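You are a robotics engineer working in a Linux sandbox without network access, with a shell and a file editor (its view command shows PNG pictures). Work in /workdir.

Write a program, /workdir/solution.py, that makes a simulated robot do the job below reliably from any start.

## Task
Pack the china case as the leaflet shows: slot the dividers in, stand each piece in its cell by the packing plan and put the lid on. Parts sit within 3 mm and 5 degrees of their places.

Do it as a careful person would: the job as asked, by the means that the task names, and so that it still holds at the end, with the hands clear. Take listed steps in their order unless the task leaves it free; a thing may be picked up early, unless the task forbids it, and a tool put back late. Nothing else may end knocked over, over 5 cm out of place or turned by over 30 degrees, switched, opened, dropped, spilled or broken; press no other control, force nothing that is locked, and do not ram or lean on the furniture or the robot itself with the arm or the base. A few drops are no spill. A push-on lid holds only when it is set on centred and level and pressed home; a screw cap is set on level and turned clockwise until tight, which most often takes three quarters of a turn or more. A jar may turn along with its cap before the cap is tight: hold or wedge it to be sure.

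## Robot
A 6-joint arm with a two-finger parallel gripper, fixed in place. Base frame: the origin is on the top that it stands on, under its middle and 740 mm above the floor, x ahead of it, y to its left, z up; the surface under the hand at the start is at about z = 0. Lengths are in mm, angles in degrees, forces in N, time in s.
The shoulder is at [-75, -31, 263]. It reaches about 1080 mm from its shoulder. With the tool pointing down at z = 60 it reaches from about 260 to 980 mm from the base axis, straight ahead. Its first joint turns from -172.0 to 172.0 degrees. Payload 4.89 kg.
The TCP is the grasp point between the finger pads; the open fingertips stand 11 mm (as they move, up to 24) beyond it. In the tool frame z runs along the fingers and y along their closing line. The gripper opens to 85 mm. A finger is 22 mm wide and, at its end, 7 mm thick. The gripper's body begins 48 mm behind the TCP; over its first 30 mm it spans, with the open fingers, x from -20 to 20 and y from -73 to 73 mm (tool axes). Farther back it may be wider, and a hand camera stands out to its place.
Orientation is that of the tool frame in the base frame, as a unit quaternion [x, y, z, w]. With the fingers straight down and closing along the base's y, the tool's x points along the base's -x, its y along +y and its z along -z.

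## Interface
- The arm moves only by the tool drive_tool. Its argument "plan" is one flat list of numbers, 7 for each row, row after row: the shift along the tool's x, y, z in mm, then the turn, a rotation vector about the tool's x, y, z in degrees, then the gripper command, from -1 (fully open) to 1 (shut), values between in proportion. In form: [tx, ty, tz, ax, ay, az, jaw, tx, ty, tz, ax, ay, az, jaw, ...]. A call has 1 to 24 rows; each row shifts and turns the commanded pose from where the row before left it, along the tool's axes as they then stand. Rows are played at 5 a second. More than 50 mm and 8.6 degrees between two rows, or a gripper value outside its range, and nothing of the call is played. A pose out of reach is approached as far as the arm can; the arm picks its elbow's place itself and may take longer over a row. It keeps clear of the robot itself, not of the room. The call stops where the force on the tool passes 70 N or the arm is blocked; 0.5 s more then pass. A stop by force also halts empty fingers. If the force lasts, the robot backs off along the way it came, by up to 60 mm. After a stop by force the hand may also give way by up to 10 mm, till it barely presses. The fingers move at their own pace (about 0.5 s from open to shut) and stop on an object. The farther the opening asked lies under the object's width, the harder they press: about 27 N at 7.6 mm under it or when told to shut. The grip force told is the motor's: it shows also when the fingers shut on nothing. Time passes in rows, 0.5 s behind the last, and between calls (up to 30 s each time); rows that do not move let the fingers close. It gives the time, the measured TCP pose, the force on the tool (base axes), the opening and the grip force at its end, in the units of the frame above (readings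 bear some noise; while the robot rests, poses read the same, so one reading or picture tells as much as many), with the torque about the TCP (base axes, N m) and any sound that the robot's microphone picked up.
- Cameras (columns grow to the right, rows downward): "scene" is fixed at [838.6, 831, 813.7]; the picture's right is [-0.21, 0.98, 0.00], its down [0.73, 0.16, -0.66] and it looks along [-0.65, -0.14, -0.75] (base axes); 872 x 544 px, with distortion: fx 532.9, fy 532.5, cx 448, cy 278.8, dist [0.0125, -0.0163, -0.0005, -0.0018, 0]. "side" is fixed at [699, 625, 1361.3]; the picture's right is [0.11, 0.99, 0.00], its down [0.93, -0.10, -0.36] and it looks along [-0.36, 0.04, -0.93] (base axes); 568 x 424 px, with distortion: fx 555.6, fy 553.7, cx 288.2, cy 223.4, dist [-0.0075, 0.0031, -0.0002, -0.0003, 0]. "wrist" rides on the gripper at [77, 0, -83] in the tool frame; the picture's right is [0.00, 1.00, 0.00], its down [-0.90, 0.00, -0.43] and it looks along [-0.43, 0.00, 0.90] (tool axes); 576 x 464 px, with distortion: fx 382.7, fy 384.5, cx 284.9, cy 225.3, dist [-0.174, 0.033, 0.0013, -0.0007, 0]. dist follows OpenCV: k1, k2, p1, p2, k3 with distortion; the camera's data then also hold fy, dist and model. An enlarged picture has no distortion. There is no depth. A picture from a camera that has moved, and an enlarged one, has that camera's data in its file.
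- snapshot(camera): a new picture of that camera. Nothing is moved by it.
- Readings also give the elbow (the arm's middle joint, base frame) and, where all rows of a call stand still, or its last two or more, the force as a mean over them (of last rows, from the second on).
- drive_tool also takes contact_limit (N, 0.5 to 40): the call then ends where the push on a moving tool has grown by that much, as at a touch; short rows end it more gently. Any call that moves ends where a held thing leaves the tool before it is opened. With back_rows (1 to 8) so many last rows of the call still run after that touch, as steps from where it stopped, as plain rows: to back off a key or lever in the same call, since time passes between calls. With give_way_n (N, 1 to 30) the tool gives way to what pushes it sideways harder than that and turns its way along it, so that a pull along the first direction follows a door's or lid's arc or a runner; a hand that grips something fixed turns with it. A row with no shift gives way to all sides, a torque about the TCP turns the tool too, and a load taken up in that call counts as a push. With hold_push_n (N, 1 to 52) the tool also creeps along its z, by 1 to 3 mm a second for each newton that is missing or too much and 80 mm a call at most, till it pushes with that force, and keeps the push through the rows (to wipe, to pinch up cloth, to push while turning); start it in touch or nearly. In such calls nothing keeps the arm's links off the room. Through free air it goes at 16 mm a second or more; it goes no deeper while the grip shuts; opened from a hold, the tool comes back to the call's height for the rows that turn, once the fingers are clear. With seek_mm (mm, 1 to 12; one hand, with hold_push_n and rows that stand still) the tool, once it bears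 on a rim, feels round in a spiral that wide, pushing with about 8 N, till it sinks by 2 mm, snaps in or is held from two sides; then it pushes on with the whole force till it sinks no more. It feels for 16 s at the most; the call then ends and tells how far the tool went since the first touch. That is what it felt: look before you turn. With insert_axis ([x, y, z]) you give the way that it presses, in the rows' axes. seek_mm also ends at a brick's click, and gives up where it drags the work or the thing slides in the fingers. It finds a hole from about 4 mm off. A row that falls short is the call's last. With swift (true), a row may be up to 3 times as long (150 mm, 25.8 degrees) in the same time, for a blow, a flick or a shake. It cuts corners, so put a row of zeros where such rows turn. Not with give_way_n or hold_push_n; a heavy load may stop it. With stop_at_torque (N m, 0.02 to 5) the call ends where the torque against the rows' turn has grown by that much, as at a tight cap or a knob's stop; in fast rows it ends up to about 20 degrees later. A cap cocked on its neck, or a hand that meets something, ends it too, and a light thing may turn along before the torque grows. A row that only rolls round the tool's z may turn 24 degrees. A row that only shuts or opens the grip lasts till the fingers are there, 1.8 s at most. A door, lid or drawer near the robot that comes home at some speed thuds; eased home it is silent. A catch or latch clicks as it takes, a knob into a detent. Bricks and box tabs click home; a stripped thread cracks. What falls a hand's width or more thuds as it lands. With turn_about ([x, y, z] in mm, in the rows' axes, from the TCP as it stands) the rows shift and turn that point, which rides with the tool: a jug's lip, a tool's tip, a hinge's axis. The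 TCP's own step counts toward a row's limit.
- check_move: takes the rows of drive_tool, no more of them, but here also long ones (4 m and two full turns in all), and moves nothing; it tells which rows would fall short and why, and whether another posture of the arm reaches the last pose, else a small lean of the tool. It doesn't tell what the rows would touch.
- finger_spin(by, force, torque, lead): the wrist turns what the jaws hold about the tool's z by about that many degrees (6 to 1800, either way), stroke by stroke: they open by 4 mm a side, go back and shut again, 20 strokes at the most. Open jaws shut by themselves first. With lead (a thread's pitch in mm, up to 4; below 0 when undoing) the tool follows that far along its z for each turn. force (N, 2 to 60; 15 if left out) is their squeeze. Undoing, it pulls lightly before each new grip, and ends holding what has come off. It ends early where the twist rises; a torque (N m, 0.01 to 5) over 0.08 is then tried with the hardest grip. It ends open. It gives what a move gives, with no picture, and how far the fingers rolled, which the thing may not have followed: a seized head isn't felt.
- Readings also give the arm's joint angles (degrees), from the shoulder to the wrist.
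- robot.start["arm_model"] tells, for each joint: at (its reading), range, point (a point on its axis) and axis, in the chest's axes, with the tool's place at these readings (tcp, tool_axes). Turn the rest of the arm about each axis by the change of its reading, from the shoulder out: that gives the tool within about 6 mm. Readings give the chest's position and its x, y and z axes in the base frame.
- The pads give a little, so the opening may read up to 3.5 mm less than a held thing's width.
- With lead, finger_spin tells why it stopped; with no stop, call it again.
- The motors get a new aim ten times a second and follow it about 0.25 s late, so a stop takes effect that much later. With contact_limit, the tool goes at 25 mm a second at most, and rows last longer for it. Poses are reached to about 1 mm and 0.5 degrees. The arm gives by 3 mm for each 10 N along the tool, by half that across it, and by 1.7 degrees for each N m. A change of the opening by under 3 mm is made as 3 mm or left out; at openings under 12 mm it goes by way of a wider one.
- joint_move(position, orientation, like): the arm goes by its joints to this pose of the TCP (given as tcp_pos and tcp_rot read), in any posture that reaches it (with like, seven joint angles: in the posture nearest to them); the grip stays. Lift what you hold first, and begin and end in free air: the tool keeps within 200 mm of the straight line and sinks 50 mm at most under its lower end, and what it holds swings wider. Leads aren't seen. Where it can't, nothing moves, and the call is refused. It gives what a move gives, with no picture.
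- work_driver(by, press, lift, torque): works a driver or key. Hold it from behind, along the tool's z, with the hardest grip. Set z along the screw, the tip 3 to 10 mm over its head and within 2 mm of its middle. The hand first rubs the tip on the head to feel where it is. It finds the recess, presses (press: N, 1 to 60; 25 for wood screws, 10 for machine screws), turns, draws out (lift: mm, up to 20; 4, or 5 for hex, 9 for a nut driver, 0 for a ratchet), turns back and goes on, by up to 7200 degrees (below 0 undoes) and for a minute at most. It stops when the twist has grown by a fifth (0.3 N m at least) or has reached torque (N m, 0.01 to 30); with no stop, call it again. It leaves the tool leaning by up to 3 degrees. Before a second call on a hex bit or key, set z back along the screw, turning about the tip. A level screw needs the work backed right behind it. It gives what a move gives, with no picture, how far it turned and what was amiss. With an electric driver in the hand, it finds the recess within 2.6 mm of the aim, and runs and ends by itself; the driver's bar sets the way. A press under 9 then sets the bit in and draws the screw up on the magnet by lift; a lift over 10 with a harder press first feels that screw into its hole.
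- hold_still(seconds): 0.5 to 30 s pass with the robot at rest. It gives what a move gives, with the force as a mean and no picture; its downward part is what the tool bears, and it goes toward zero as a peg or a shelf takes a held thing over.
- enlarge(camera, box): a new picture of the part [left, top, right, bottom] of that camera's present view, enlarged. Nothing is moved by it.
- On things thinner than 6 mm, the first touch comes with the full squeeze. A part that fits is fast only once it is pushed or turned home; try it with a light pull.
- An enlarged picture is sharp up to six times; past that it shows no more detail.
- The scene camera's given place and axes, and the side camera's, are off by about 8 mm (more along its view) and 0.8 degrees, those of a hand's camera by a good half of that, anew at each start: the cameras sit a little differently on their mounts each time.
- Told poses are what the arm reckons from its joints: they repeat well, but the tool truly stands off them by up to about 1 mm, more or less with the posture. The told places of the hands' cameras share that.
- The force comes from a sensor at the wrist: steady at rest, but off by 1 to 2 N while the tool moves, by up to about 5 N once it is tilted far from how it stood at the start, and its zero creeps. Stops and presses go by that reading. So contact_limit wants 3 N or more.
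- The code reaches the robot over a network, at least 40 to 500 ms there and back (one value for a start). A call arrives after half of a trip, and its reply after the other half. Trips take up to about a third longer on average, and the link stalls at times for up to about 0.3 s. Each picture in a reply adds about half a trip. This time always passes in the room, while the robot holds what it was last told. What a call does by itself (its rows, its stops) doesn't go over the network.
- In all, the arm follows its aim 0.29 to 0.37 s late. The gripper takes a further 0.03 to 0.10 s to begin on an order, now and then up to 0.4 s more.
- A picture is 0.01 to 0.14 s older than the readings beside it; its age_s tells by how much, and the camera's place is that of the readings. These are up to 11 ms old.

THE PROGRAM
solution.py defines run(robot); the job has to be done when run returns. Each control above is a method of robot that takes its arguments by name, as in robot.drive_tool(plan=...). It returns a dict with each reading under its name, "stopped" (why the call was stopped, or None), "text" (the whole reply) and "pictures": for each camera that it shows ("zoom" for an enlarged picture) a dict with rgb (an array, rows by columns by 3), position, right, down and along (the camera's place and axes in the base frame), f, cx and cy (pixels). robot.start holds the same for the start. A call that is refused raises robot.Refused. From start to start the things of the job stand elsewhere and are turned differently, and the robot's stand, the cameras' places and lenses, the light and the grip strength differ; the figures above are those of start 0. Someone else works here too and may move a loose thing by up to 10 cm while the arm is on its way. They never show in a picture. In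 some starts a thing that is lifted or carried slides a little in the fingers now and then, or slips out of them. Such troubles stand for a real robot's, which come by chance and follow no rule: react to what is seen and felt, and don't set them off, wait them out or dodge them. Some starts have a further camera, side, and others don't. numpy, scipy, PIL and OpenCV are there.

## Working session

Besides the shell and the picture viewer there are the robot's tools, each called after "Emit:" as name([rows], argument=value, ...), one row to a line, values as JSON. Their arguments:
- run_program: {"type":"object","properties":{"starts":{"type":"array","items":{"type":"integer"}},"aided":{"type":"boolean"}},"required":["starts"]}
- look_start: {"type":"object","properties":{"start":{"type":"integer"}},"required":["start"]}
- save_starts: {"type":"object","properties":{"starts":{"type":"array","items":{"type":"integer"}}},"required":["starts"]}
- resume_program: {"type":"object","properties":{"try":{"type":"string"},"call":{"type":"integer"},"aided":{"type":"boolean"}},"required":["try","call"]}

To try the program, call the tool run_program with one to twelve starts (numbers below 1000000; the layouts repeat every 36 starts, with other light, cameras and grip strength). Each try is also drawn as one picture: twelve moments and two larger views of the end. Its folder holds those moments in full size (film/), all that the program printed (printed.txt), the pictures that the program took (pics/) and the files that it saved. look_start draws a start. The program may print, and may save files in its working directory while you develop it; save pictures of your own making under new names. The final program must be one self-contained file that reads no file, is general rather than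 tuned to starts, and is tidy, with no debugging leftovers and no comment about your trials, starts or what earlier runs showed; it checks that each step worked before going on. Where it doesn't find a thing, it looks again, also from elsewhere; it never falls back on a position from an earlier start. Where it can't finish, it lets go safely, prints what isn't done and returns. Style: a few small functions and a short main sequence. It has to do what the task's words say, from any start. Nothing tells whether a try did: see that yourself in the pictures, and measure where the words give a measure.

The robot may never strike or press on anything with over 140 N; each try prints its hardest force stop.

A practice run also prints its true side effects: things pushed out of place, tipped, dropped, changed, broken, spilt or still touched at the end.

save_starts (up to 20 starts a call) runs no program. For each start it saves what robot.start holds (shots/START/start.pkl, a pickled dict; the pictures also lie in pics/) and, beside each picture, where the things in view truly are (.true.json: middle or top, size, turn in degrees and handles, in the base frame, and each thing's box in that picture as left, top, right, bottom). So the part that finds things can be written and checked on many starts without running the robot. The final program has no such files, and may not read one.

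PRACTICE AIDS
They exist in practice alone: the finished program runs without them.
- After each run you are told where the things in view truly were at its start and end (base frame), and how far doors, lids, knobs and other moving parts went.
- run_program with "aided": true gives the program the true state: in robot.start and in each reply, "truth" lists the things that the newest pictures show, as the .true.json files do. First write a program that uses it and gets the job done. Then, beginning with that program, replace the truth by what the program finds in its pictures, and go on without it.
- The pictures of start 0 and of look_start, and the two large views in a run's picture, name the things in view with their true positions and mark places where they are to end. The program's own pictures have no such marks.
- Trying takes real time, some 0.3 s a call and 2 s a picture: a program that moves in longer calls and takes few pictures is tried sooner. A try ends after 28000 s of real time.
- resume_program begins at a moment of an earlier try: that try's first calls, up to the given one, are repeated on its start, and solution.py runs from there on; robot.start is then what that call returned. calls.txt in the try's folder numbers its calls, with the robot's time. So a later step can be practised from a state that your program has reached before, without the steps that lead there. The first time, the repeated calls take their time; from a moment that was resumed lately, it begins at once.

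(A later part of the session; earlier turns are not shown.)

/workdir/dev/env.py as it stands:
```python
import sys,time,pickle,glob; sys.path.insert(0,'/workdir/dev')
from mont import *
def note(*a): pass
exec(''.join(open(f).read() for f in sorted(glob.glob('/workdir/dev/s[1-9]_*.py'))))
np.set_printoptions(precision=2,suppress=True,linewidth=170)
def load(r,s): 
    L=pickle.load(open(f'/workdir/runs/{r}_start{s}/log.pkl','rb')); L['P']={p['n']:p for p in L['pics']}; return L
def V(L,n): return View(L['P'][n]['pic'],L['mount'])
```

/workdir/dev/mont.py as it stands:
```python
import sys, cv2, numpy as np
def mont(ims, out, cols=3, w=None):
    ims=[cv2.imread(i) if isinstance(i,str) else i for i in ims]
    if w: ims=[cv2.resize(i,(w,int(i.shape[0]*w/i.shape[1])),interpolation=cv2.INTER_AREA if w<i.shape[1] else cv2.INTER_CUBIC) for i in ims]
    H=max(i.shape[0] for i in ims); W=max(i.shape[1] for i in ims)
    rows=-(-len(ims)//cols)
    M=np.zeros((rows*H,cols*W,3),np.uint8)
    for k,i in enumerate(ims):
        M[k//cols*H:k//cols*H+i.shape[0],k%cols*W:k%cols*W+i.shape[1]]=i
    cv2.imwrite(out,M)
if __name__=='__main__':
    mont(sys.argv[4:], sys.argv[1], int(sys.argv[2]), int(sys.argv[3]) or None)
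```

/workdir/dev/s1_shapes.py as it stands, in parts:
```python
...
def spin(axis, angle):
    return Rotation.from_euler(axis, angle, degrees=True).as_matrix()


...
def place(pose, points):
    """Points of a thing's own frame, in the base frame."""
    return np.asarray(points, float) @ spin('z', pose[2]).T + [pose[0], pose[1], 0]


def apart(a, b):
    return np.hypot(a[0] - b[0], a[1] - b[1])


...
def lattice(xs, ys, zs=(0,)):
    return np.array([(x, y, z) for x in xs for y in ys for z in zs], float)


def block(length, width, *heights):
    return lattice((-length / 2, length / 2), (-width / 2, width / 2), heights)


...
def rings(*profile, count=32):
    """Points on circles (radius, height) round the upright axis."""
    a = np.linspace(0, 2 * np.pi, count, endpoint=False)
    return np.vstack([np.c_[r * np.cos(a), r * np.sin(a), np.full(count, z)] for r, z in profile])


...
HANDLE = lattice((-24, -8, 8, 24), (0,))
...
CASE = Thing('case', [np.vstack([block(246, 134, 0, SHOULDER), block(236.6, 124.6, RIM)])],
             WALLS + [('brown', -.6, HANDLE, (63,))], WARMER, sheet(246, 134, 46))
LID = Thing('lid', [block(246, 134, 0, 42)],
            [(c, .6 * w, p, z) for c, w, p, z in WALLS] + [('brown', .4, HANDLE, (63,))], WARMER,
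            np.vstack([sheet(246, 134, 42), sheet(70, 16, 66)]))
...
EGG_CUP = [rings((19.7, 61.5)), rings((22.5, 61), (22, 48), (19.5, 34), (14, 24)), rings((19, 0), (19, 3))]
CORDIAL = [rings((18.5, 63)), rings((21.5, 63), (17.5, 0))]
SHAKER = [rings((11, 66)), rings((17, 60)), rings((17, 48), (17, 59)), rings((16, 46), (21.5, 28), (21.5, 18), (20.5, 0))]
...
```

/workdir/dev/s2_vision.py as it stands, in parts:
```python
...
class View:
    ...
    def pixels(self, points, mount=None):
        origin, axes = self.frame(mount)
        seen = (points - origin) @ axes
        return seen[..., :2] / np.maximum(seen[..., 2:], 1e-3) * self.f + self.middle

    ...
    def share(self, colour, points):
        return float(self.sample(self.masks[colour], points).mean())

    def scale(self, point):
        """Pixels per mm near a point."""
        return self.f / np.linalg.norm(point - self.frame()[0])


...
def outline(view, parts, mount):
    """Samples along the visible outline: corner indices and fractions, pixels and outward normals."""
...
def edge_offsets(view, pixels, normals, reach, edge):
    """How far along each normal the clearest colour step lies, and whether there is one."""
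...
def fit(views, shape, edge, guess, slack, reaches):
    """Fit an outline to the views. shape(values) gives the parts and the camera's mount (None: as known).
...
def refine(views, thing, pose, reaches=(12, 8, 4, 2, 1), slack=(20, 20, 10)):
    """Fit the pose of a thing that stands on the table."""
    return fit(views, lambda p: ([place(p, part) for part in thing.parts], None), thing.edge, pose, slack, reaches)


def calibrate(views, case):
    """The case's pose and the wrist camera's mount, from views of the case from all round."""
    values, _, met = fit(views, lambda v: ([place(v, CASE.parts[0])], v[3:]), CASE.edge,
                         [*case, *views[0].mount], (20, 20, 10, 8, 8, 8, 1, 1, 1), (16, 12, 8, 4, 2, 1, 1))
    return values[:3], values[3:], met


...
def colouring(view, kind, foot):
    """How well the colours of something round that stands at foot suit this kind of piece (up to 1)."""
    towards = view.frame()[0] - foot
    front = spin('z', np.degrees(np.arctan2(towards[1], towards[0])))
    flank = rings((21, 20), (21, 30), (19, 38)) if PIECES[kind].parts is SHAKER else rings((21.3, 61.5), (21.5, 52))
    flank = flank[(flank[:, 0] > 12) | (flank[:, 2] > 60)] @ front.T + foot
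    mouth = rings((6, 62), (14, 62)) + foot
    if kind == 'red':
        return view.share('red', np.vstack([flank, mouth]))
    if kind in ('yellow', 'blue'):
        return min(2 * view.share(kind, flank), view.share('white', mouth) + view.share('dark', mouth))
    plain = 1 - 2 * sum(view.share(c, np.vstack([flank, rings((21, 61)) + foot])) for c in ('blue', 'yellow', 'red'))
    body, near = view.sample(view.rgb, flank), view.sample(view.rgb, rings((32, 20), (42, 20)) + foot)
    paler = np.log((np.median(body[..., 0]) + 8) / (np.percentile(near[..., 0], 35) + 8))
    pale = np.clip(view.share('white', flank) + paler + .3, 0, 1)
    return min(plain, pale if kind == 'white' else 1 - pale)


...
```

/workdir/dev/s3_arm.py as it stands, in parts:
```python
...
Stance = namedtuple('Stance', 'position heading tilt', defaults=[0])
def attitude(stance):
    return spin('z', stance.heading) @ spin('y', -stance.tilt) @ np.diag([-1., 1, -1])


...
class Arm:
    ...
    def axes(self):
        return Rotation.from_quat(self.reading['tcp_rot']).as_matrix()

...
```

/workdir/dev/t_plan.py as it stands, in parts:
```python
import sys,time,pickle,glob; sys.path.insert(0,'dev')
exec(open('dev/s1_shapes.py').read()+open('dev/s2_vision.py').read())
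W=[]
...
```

```bash
cd /workdir && python3 - <<'E'
s=open('dev/s2_vision.py').read()
s=s.replace("min(2 * view.share(kind, flank), view.share('white', mouth) + view.share('dark', mouth))","min(2 * view.share(kind, flank), 1 - view.share(kind, mouth))")
s=s.replace("def calibrate(",'''def traced(view, part):
    """The share of a part's outline along which the view shows an edge."""
    *_, pixels, normals = outline(view, [part], None)
    return edge_offsets(view, pixels, normals, max(1.5 * view.scale(part[0]), 1.2), None)[1].mean() if len(pixels) else 0


def in_fingers(view, item, pinch, axes):
    """How a held item has slid (x, y, z) and pitched from its grip at pinch, and the share of its outline met."""
    def shape(values):
        return [pinch + ((part - item.pinch) @ spin('y', values[3]).T + values[:3]) @ axes.T for part in item.parts], None

    fits = [fit([view], shape, item.edge, (x, 0, z, 0), item.slack, (4, 2.5, 1.5, .8, .5))
            for x, z in ((0, 0), (-6, 0), (6, 0), (0, -6))]
    values, _, met = max(fits, key=lambda found: found[2][0])
    return values, met[0]


def calibrate(''')
open('dev/s2_vision.py','w').write(s)
E
cat > dev/t_hand.py <<'E'
exec(open('/workdir/dev/env.py').read())
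Item=namedtuple('Item','parts pinch edge slack')
LIDI=Item([lattice((-35,-14),(-8,8),(42,66)),block(246,134,42)],np.array([0,0,56]),None,(6,.5,6,4))
for s in (0,12,16,22,23,25):
    L=load('012',s); out=[]; ids=[]
    for n,p in L['P'].items():
        if p['camera']!='wrist': continue
        T=p['truth']; A=p['axes']; h=np.degrees(np.arctan2(-A[0,1],A[1,1])); tilt=np.degrees(np.arcsin(A[:,2]@spin('z',h)[:,0]))
        if p['opening']>84:
            v=V(L,n)
            for t in T:
                if t['name'] in('china case','china case lid') and apart(t['centre'],p['pos'])<60 and t['centre'][2]<40:
                    q=refine([v],CASE if t['name']=='china case' else LID,np.array([*t['centre'][:2],t['yaw']],float),(3,2,1))[0]
                    ids.append((t['name'][-3:],traced(v,place(q,block(220,108,50))),traced(v,place(q,block(70,16,42,66))),v.share('brown',place(q,HANDLE+[0,0,63]))))
            continue
        if not T: continue
        t=min([t for t in T if 'rack' not in t['name'] and t['name']!='china case'] or T,key=lambda t:np.linalg.norm(t['centre']-p['pos']))
        if np.linalg.norm(t['centre']-p['pos'])>45 or 'divider' in t['name']: continue
        it=LIDI if 'lid' in t['name'] else Item(EGG_CUP if 'egg' in t['name'] else CORDIAL if 'cord' in t['name'] else SHAKER,np.array([0,0,57]),None,(6,.5,6,6))
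        F=A@attitude(Stance(None,0,5*round(tilt/5) if abs(tilt)<34 else round(tilt))).T; pinch=p['pos']+12*A[:,2]
        true=F.T@(t['centre']-pinch)+[0,0,it.pinch[2]-t['size'][2]/2]; v=V(L,n); r=[]
        for off in ((0,0,0),(8,0,0),(-4,0,8)):
            val,met=in_fingers(v,it,pinch+F@off,F); e=val[:3]+off-true; r.append('%.1f,%.1f,p%.0f m%.2f'%(e[0],e[2],val[3],met))
        out.append('%d %s t%.0f: %s'%(n,t['name'][-3:] if 'lid' in t['name'] else t['name'][:4],tilt,' | '.join(r)))
    print(s); print('\n'.join(out[1::4]+[o for o in out if 'lid' in o]))
    for k in ('ase','lid'):
        a=np.array([i[1:] for i in ids if i[0]==k])
        if len(a): print('  ',k,len(a),a.min(0),a.max(0))
E
python3 dev/t_hand.py
```

```text
0
253 egg  t0: 0.9,0.7,p1 m0.87 | 0.9,0.7,p1 m0.87 | 0.5,0.9,p-0 m0.89
   ase 20 [0.96 0.   0.  ] [1.   0.39 0.  ]
12
139 egg  t-10: 0.5,1.0,p1 m0.85 | 0.6,0.9,p1 m0.84 | -0.7,2.1,p-1 m0.83
175 egg  t-0: 1.1,0.8,p-1 m0.96 | 1.1,0.8,p-1 m0.95 | 1.1,0.8,p-1 m0.96
219 egg  t-38: 0.5,0.4,p-1 m0.98 | 0.5,0.4,p-1 m0.98 | -1.0,-2.2,p16 m0.65
271 egg  t-38: 0.7,1.0,p-1 m0.97 | 2.2,-2.9,p-14 m0.72 | 0.7,1.0,p-0 m0.96
   ase 19 [0.89 0.   0.  ] [1.   0.39 0.  ]
16
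143 egg  t0: 0.5,1.4,p1 m0.84 | 0.5,1.4,p1 m0.85 | 0.5,1.4,p1 m0.85
179 egg  t-0: 0.7,0.9,p0 m0.88 | 0.7,0.9,p0 m0.87 | 0.7,0.9,p0 m0.87
215 pepp t0: 1.6,-1.3,p2 m0.72 | 2.5,-1.8,p-2 m0.76 | 1.6,-1.3,p2 m0.73
259 cord t-0: 0.2,1.2,p1 m0.84 | 0.2,1.2,p1 m0.84 | 0.2,1.2,p1 m0.83
304 lid t10: -0.6,0.5,p-0 m0.78 | 1.5,0.3,p0 m0.77 | 1.5,0.4,p0 m0.77
300 lid t10: -0.7,1.1,p-0 m0.79 | 2.1,0.6,p-0 m0.77 | 2.1,0.6,p-0 m0.77
304 lid t10: -0.6,0.5,p-0 m0.78 | 1.5,0.3,p0 m0.77 | 1.5,0.4,p0 m0.77
   ase 19 [0.76 0.   0.  ] [1.   0.58 0.  ]
   lid 3 [0. 1. 1.] [0.02 1.   1.  ]
22
146 egg  t-10: 0.8,0.5,p1 m0.89 | 0.8,0.5,p1 m0.89 | -0.6,1.8,p-1 m0.79
182 egg  t-0: 0.4,0.5,p-0 m0.90 | 0.4,0.5,p-0 m0.90 | 0.4,0.5,p-0 m0.91
228 pepp t-0: 2.1,-1.1,p2 m0.73 | 3.3,-1.8,p-2 m0.80 | 2.1,-1.1,p2 m0.74
264 cord t-0: -0.5,1.5,p0 m0.89 | -0.5,1.5,p0 m0.90 | -0.5,1.5,p0 m0.89
   ase 22 [0.82 0.01 0.  ] [1.   0.66 0.  ]
23
193 egg  t0: -0.7,1.5,p-0 m0.86 | -0.6,1.4,p-0 m0.85 | -0.7,1.5,p-0 m0.85
231 egg  t-0: -0.1,0.7,p-1 m0.85 | 0.4,0.5,p-1 m0.86 | -0.0,0.7,p-1 m0.85
271 pepp t-0: 3.0,-1.7,p-1 m0.79 | 3.0,-1.7,p-1 m0.78 | 1.8,-0.7,p2 m0.78
307 cord t-0: -0.4,2.0,p1 m0.88 | -0.3,1.9,p1 m0.88 | -0.4,2.0,p1 m0.89
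361 lid t-0: 2.0,-0.5,p-0 m0.73 | 14.4,-0.4,p-0 m0.74 | 2.0,-0.5,p-0 m0.73
356 lid t0: 1.4,-0.6,p-0 m0.73 | 15.8,-0.5,p-0 m0.74 | 13.9,-0.5,p-0 m0.75
361 lid t-0: 2.0,-0.5,p-0 m0.73 | 14.4,-0.4,p-0 m0.74 | 2.0,-0.5,p-0 m0.73
   ase 22 [0.69 0.   0.  ] [1.   0.63 0.  ]
   lid 3 [0.   0.62 0.  ] [0.02 0.96 1.  ]
25
141 egg  t-0: -0.7,0.8,p-0 m0.88 | -0.7,0.8,p-0 m0.90 | -0.7,0.8,p-0 m0.87
177 egg  t0: 0.7,0.3,p0 m0.86 | 0.7,0.3,p0 m0.86 | 0.7,0.3,p0 m0.86
213 pepp t-38: 0.6,-2.9,p-0 m0.88 | 0.5,-2.8,p-0 m0.88 | 0.5,-2.8,p-0 m0.88
265 cord t-0: -0.8,1.6,p-0 m0.85 | -0.8,1.6,p-0 m0.85 | -0.8,1.6,p-0 m0.85
313 lid t0: 4.1,0.6,p-0 m0.75 | 14.8,0.7,p-0 m0.77 | 2.2,0.6,p-0 m0.75
308 lid t-0: 2.3,0.6,p-0 m0.76 | 14.7,0.6,p-0 m0.76 | 2.3,0.6,p-0 m0.76
313 lid t0: 4.1,0.6,p-0 m0.75 | 14.8,0.7,p-0 m0.77 | 2.2,0.6,p-0 m0.75
   ase 20 [0.81 0.   0.  ] [1.   0.62 0.  ]
   lid 4 [0.   0.75 0.  ] [0.03 1.   1.  ]
```

```bash
cd /workdir && python3 - <<'E'
exec(open('/workdir/dev/env.py').read())
ims=[]
for s,n in ((25,308),(23,356),(16,300),(23,271),(22,228),(25,213)):
    L=load('012',s); p=L['P'][n]; v=V(L,n); A=p['axes']; h=np.degrees(np.arctan2(-A[0,1],A[1,1]))
    t=min([t for t in p['truth'] if 'rack' not in t['name'] and t['name']!='china case'],key=lambda t:np.linalg.norm(t['centre']-p['pos']))
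    pose=(*t['centre'][:2],h); z0=t['centre'][2]-t['size'][2]/2
    parts=[block(70,16,66),block(70,16,42)] if 'lid' in t['name'] else SHAKER
    im=cv2.resize(p['pic']['rgb'][...,::-1],None,fx=3,fy=3,interpolation=cv2.INTER_CUBIC)
    for part in parts:
        for q in v.pixels(place(pose,part)+[0,0,z0]): cv2.circle(im,tuple(np.rint(q*3+1).astype(int)),2,(0,255,0),-1)
    c=v.pixels(place(pose,[-15 if 'lid' in t['name'] else 0,0,50])+[0,0,z0])*3
    ims.append(cv2.getRectSubPix(im,(420,560),tuple(map(float,c))))
mont(ims,'/workdir/v/a.png',3)
E
```

```text
(no output)
```

View /workdir/v/a.png

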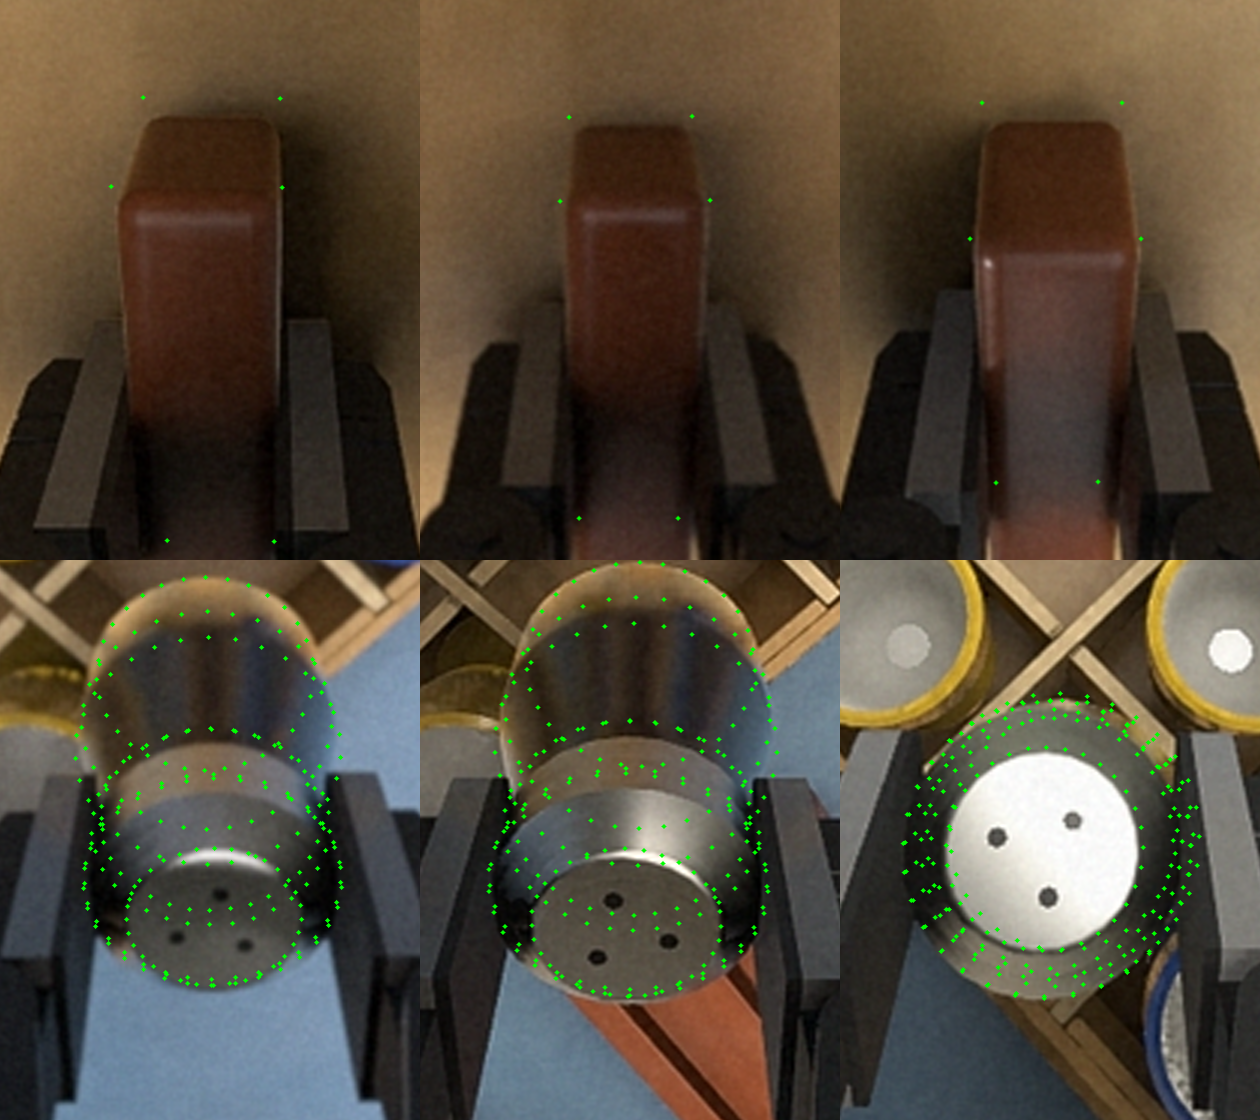

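```bash
cd /workdir && python3 - <<'E'
exec(open('/workdir/dev/env.py').read())
def shaker(q): return [rings((q[0],66)),rings((q[0],66),(q[1],q[2])),rings((q[3],55),(q[3],q[4])),rings((q[3],q[4]),(q[5],q[6]),(q[5],18),(q[7],0))]
R=[];ims=[]
for s in (16,22,23,25):
    L=load('012',s)
    for n,p in L['P'].items():
        if p['camera']!='wrist': continue
        for t in p['truth']:
            if 'shaker' in t['name'] and np.linalg.norm(t['centre']-p['pos'])<95 and (t['centre'][2]<34 or t['centre'][2]>80) and p['axes'][2,2]<-.95:
                v=V(L,n); foot=np.array(t['centre'])-[0,0,33]
                val,_,met=fit([v],lambda q:([a+foot+q[8:] for a in shaker(q)],None),None,(11,17,56,16,47,21.5,28,20.5,0,0,0),(1,1,2,1,2,.5,3,1,.4,.4,.4),(1.5,1,.8,.5,.5))
                R.append([*val,met[0]]); 
                if len(ims)<4 and n%2: 
                    im=cv2.resize(p['pic']['rgb'][...,::-1],None,fx=2.5,fy=2.5,interpolation=cv2.INTER_CUBIC)
                    for q in outline(v,[a+foot+val[8:] for a in shaker(val)],None)[3]: cv2.circle(im,tuple(np.rint(q*2.5+.75).astype(int)),1,(0,255,0),-1)
                    ims.append(cv2.getRectSubPix(im,(330,440),tuple(map(float,v.pixels(foot+[0,0,40])*2.5))))
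R=np.array(R); print(len(R),np.median(R,0),R.std(0)); mont(ims,'/workdir/v/a.png',4)
E
grep -h -B1 'gripped' runs/012_start{16,22,23,25}/log.txt | grep -v '^--' | paste - - | sed -E 's/.* o ([0-9.]+).*gripped (.*)/\2 \1/' | sort | uniq -c | awk '{printf "%s; ", $0}' | tr -s ' '
```

```text
18 [11.04 16.85 56.09 16.16 49.14 21.55 21.56 21.03  0.04 -0.09 -0.01  0.77] [0.2  0.37 3.03 0.47 1.23 0.24 2.54 0.5  0.38 0.42 0.06 0.07]
 1 blue egg cup 42.8; 2 blue egg cup 43.2; 1 blue egg cup 43.9; 4 blue egg cup 44.4; 1 cordial cup 40.9; 2 cordial cup 42.3; 2 cordial cup 42.4; 3 cordial cup 42.5; 3 lid 16.0; 3 long divider 4.0; 1 long divider 4.1; 1 pepper shaker 32.4; 1 pepper shaker 32.5; 1 pepper shaker 32.8; 1 pepper shaker 33.1; 2 salt shaker 32.4; 1 salt shaker 32.8; 1 salt shaker 34.0; 9 short divider 4.0; 3 short divider 4.1; 1 yellow egg cup 42.4; 3 yellow egg cup 43.2; 1 yellow egg cup 43.9; 2 yellow egg cup 44.0; 1 yellow egg cup 44.5; 
```

View /workdir/v/a.png

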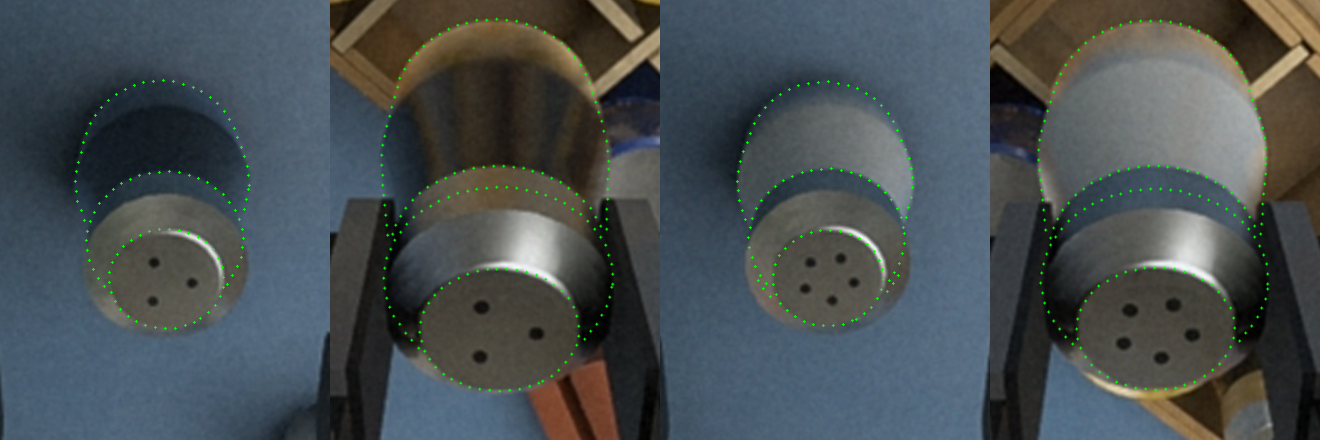

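```bash
cd /workdir && python3 - <<'E'
exec(open('/workdir/dev/env.py').read())
def shaker(q): return [rings((q[0],66)),rings((q[0],66),(q[1],q[2])),rings((q[3],57),(q[3],q[4])),rings((q[3],q[4]),(q[5],q[6]),(q[7],0))]
R=[];ims=[]
for s in (16,22,23,25):
    L=load('012',s)
    for n,p in L['P'].items():
        if p['camera']!='wrist': continue
        for t in p['truth']:
            if 'shaker' in t['name'] and np.linalg.norm(t['centre']-p['pos'])<95 and (t['centre'][2]<34 or t['centre'][2]>80) and p['axes'][2,2]<-.95:
                v=V(L,n); foot=np.array(t['centre'])-[0,0,33]
                val,_,met=fit([v],lambda q:([a+foot+q[8:] for a in shaker(q)],None),None,(11,16.5,60,16,49,21.5,22,21,0,0,0),(1,1,2,1,2,.5,3,1,.4,.4,.4),(1,.8,.5,.5))
                R.append([*val,met[0]]); 
                if len(ims)<4 and n%2: 
                    im=cv2.resize(p['pic']['rgb'][...,::-1],None,fx=2.5,fy=2.5,interpolation=cv2.INTER_CUBIC)
                    for q in outline(v,[a+foot+val[8:] for a in shaker(val)],None)[3]: cv2.circle(im,tuple(np.rint(q*2.5+.75).astype(int)),1,(0,255,0),-1)
                    ims.append(cv2.getRectSubPix(im,(330,440),tuple(map(float,v.pixels(foot+[0,0,40])*2.5))))
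R=np.array(R); print(len(R),np.median(R,0),R.std(0)); mont(ims,'/workdir/v/a.png',4)
E
```

```text
18 [11.03 16.53 61.19 16.33 49.52 21.52 21.31 21.04  0.07 -0.09 -0.01  0.87] [0.19 0.08 0.4  0.5  1.12 0.22 1.39 0.49 0.38 0.42 0.04 0.05]
```

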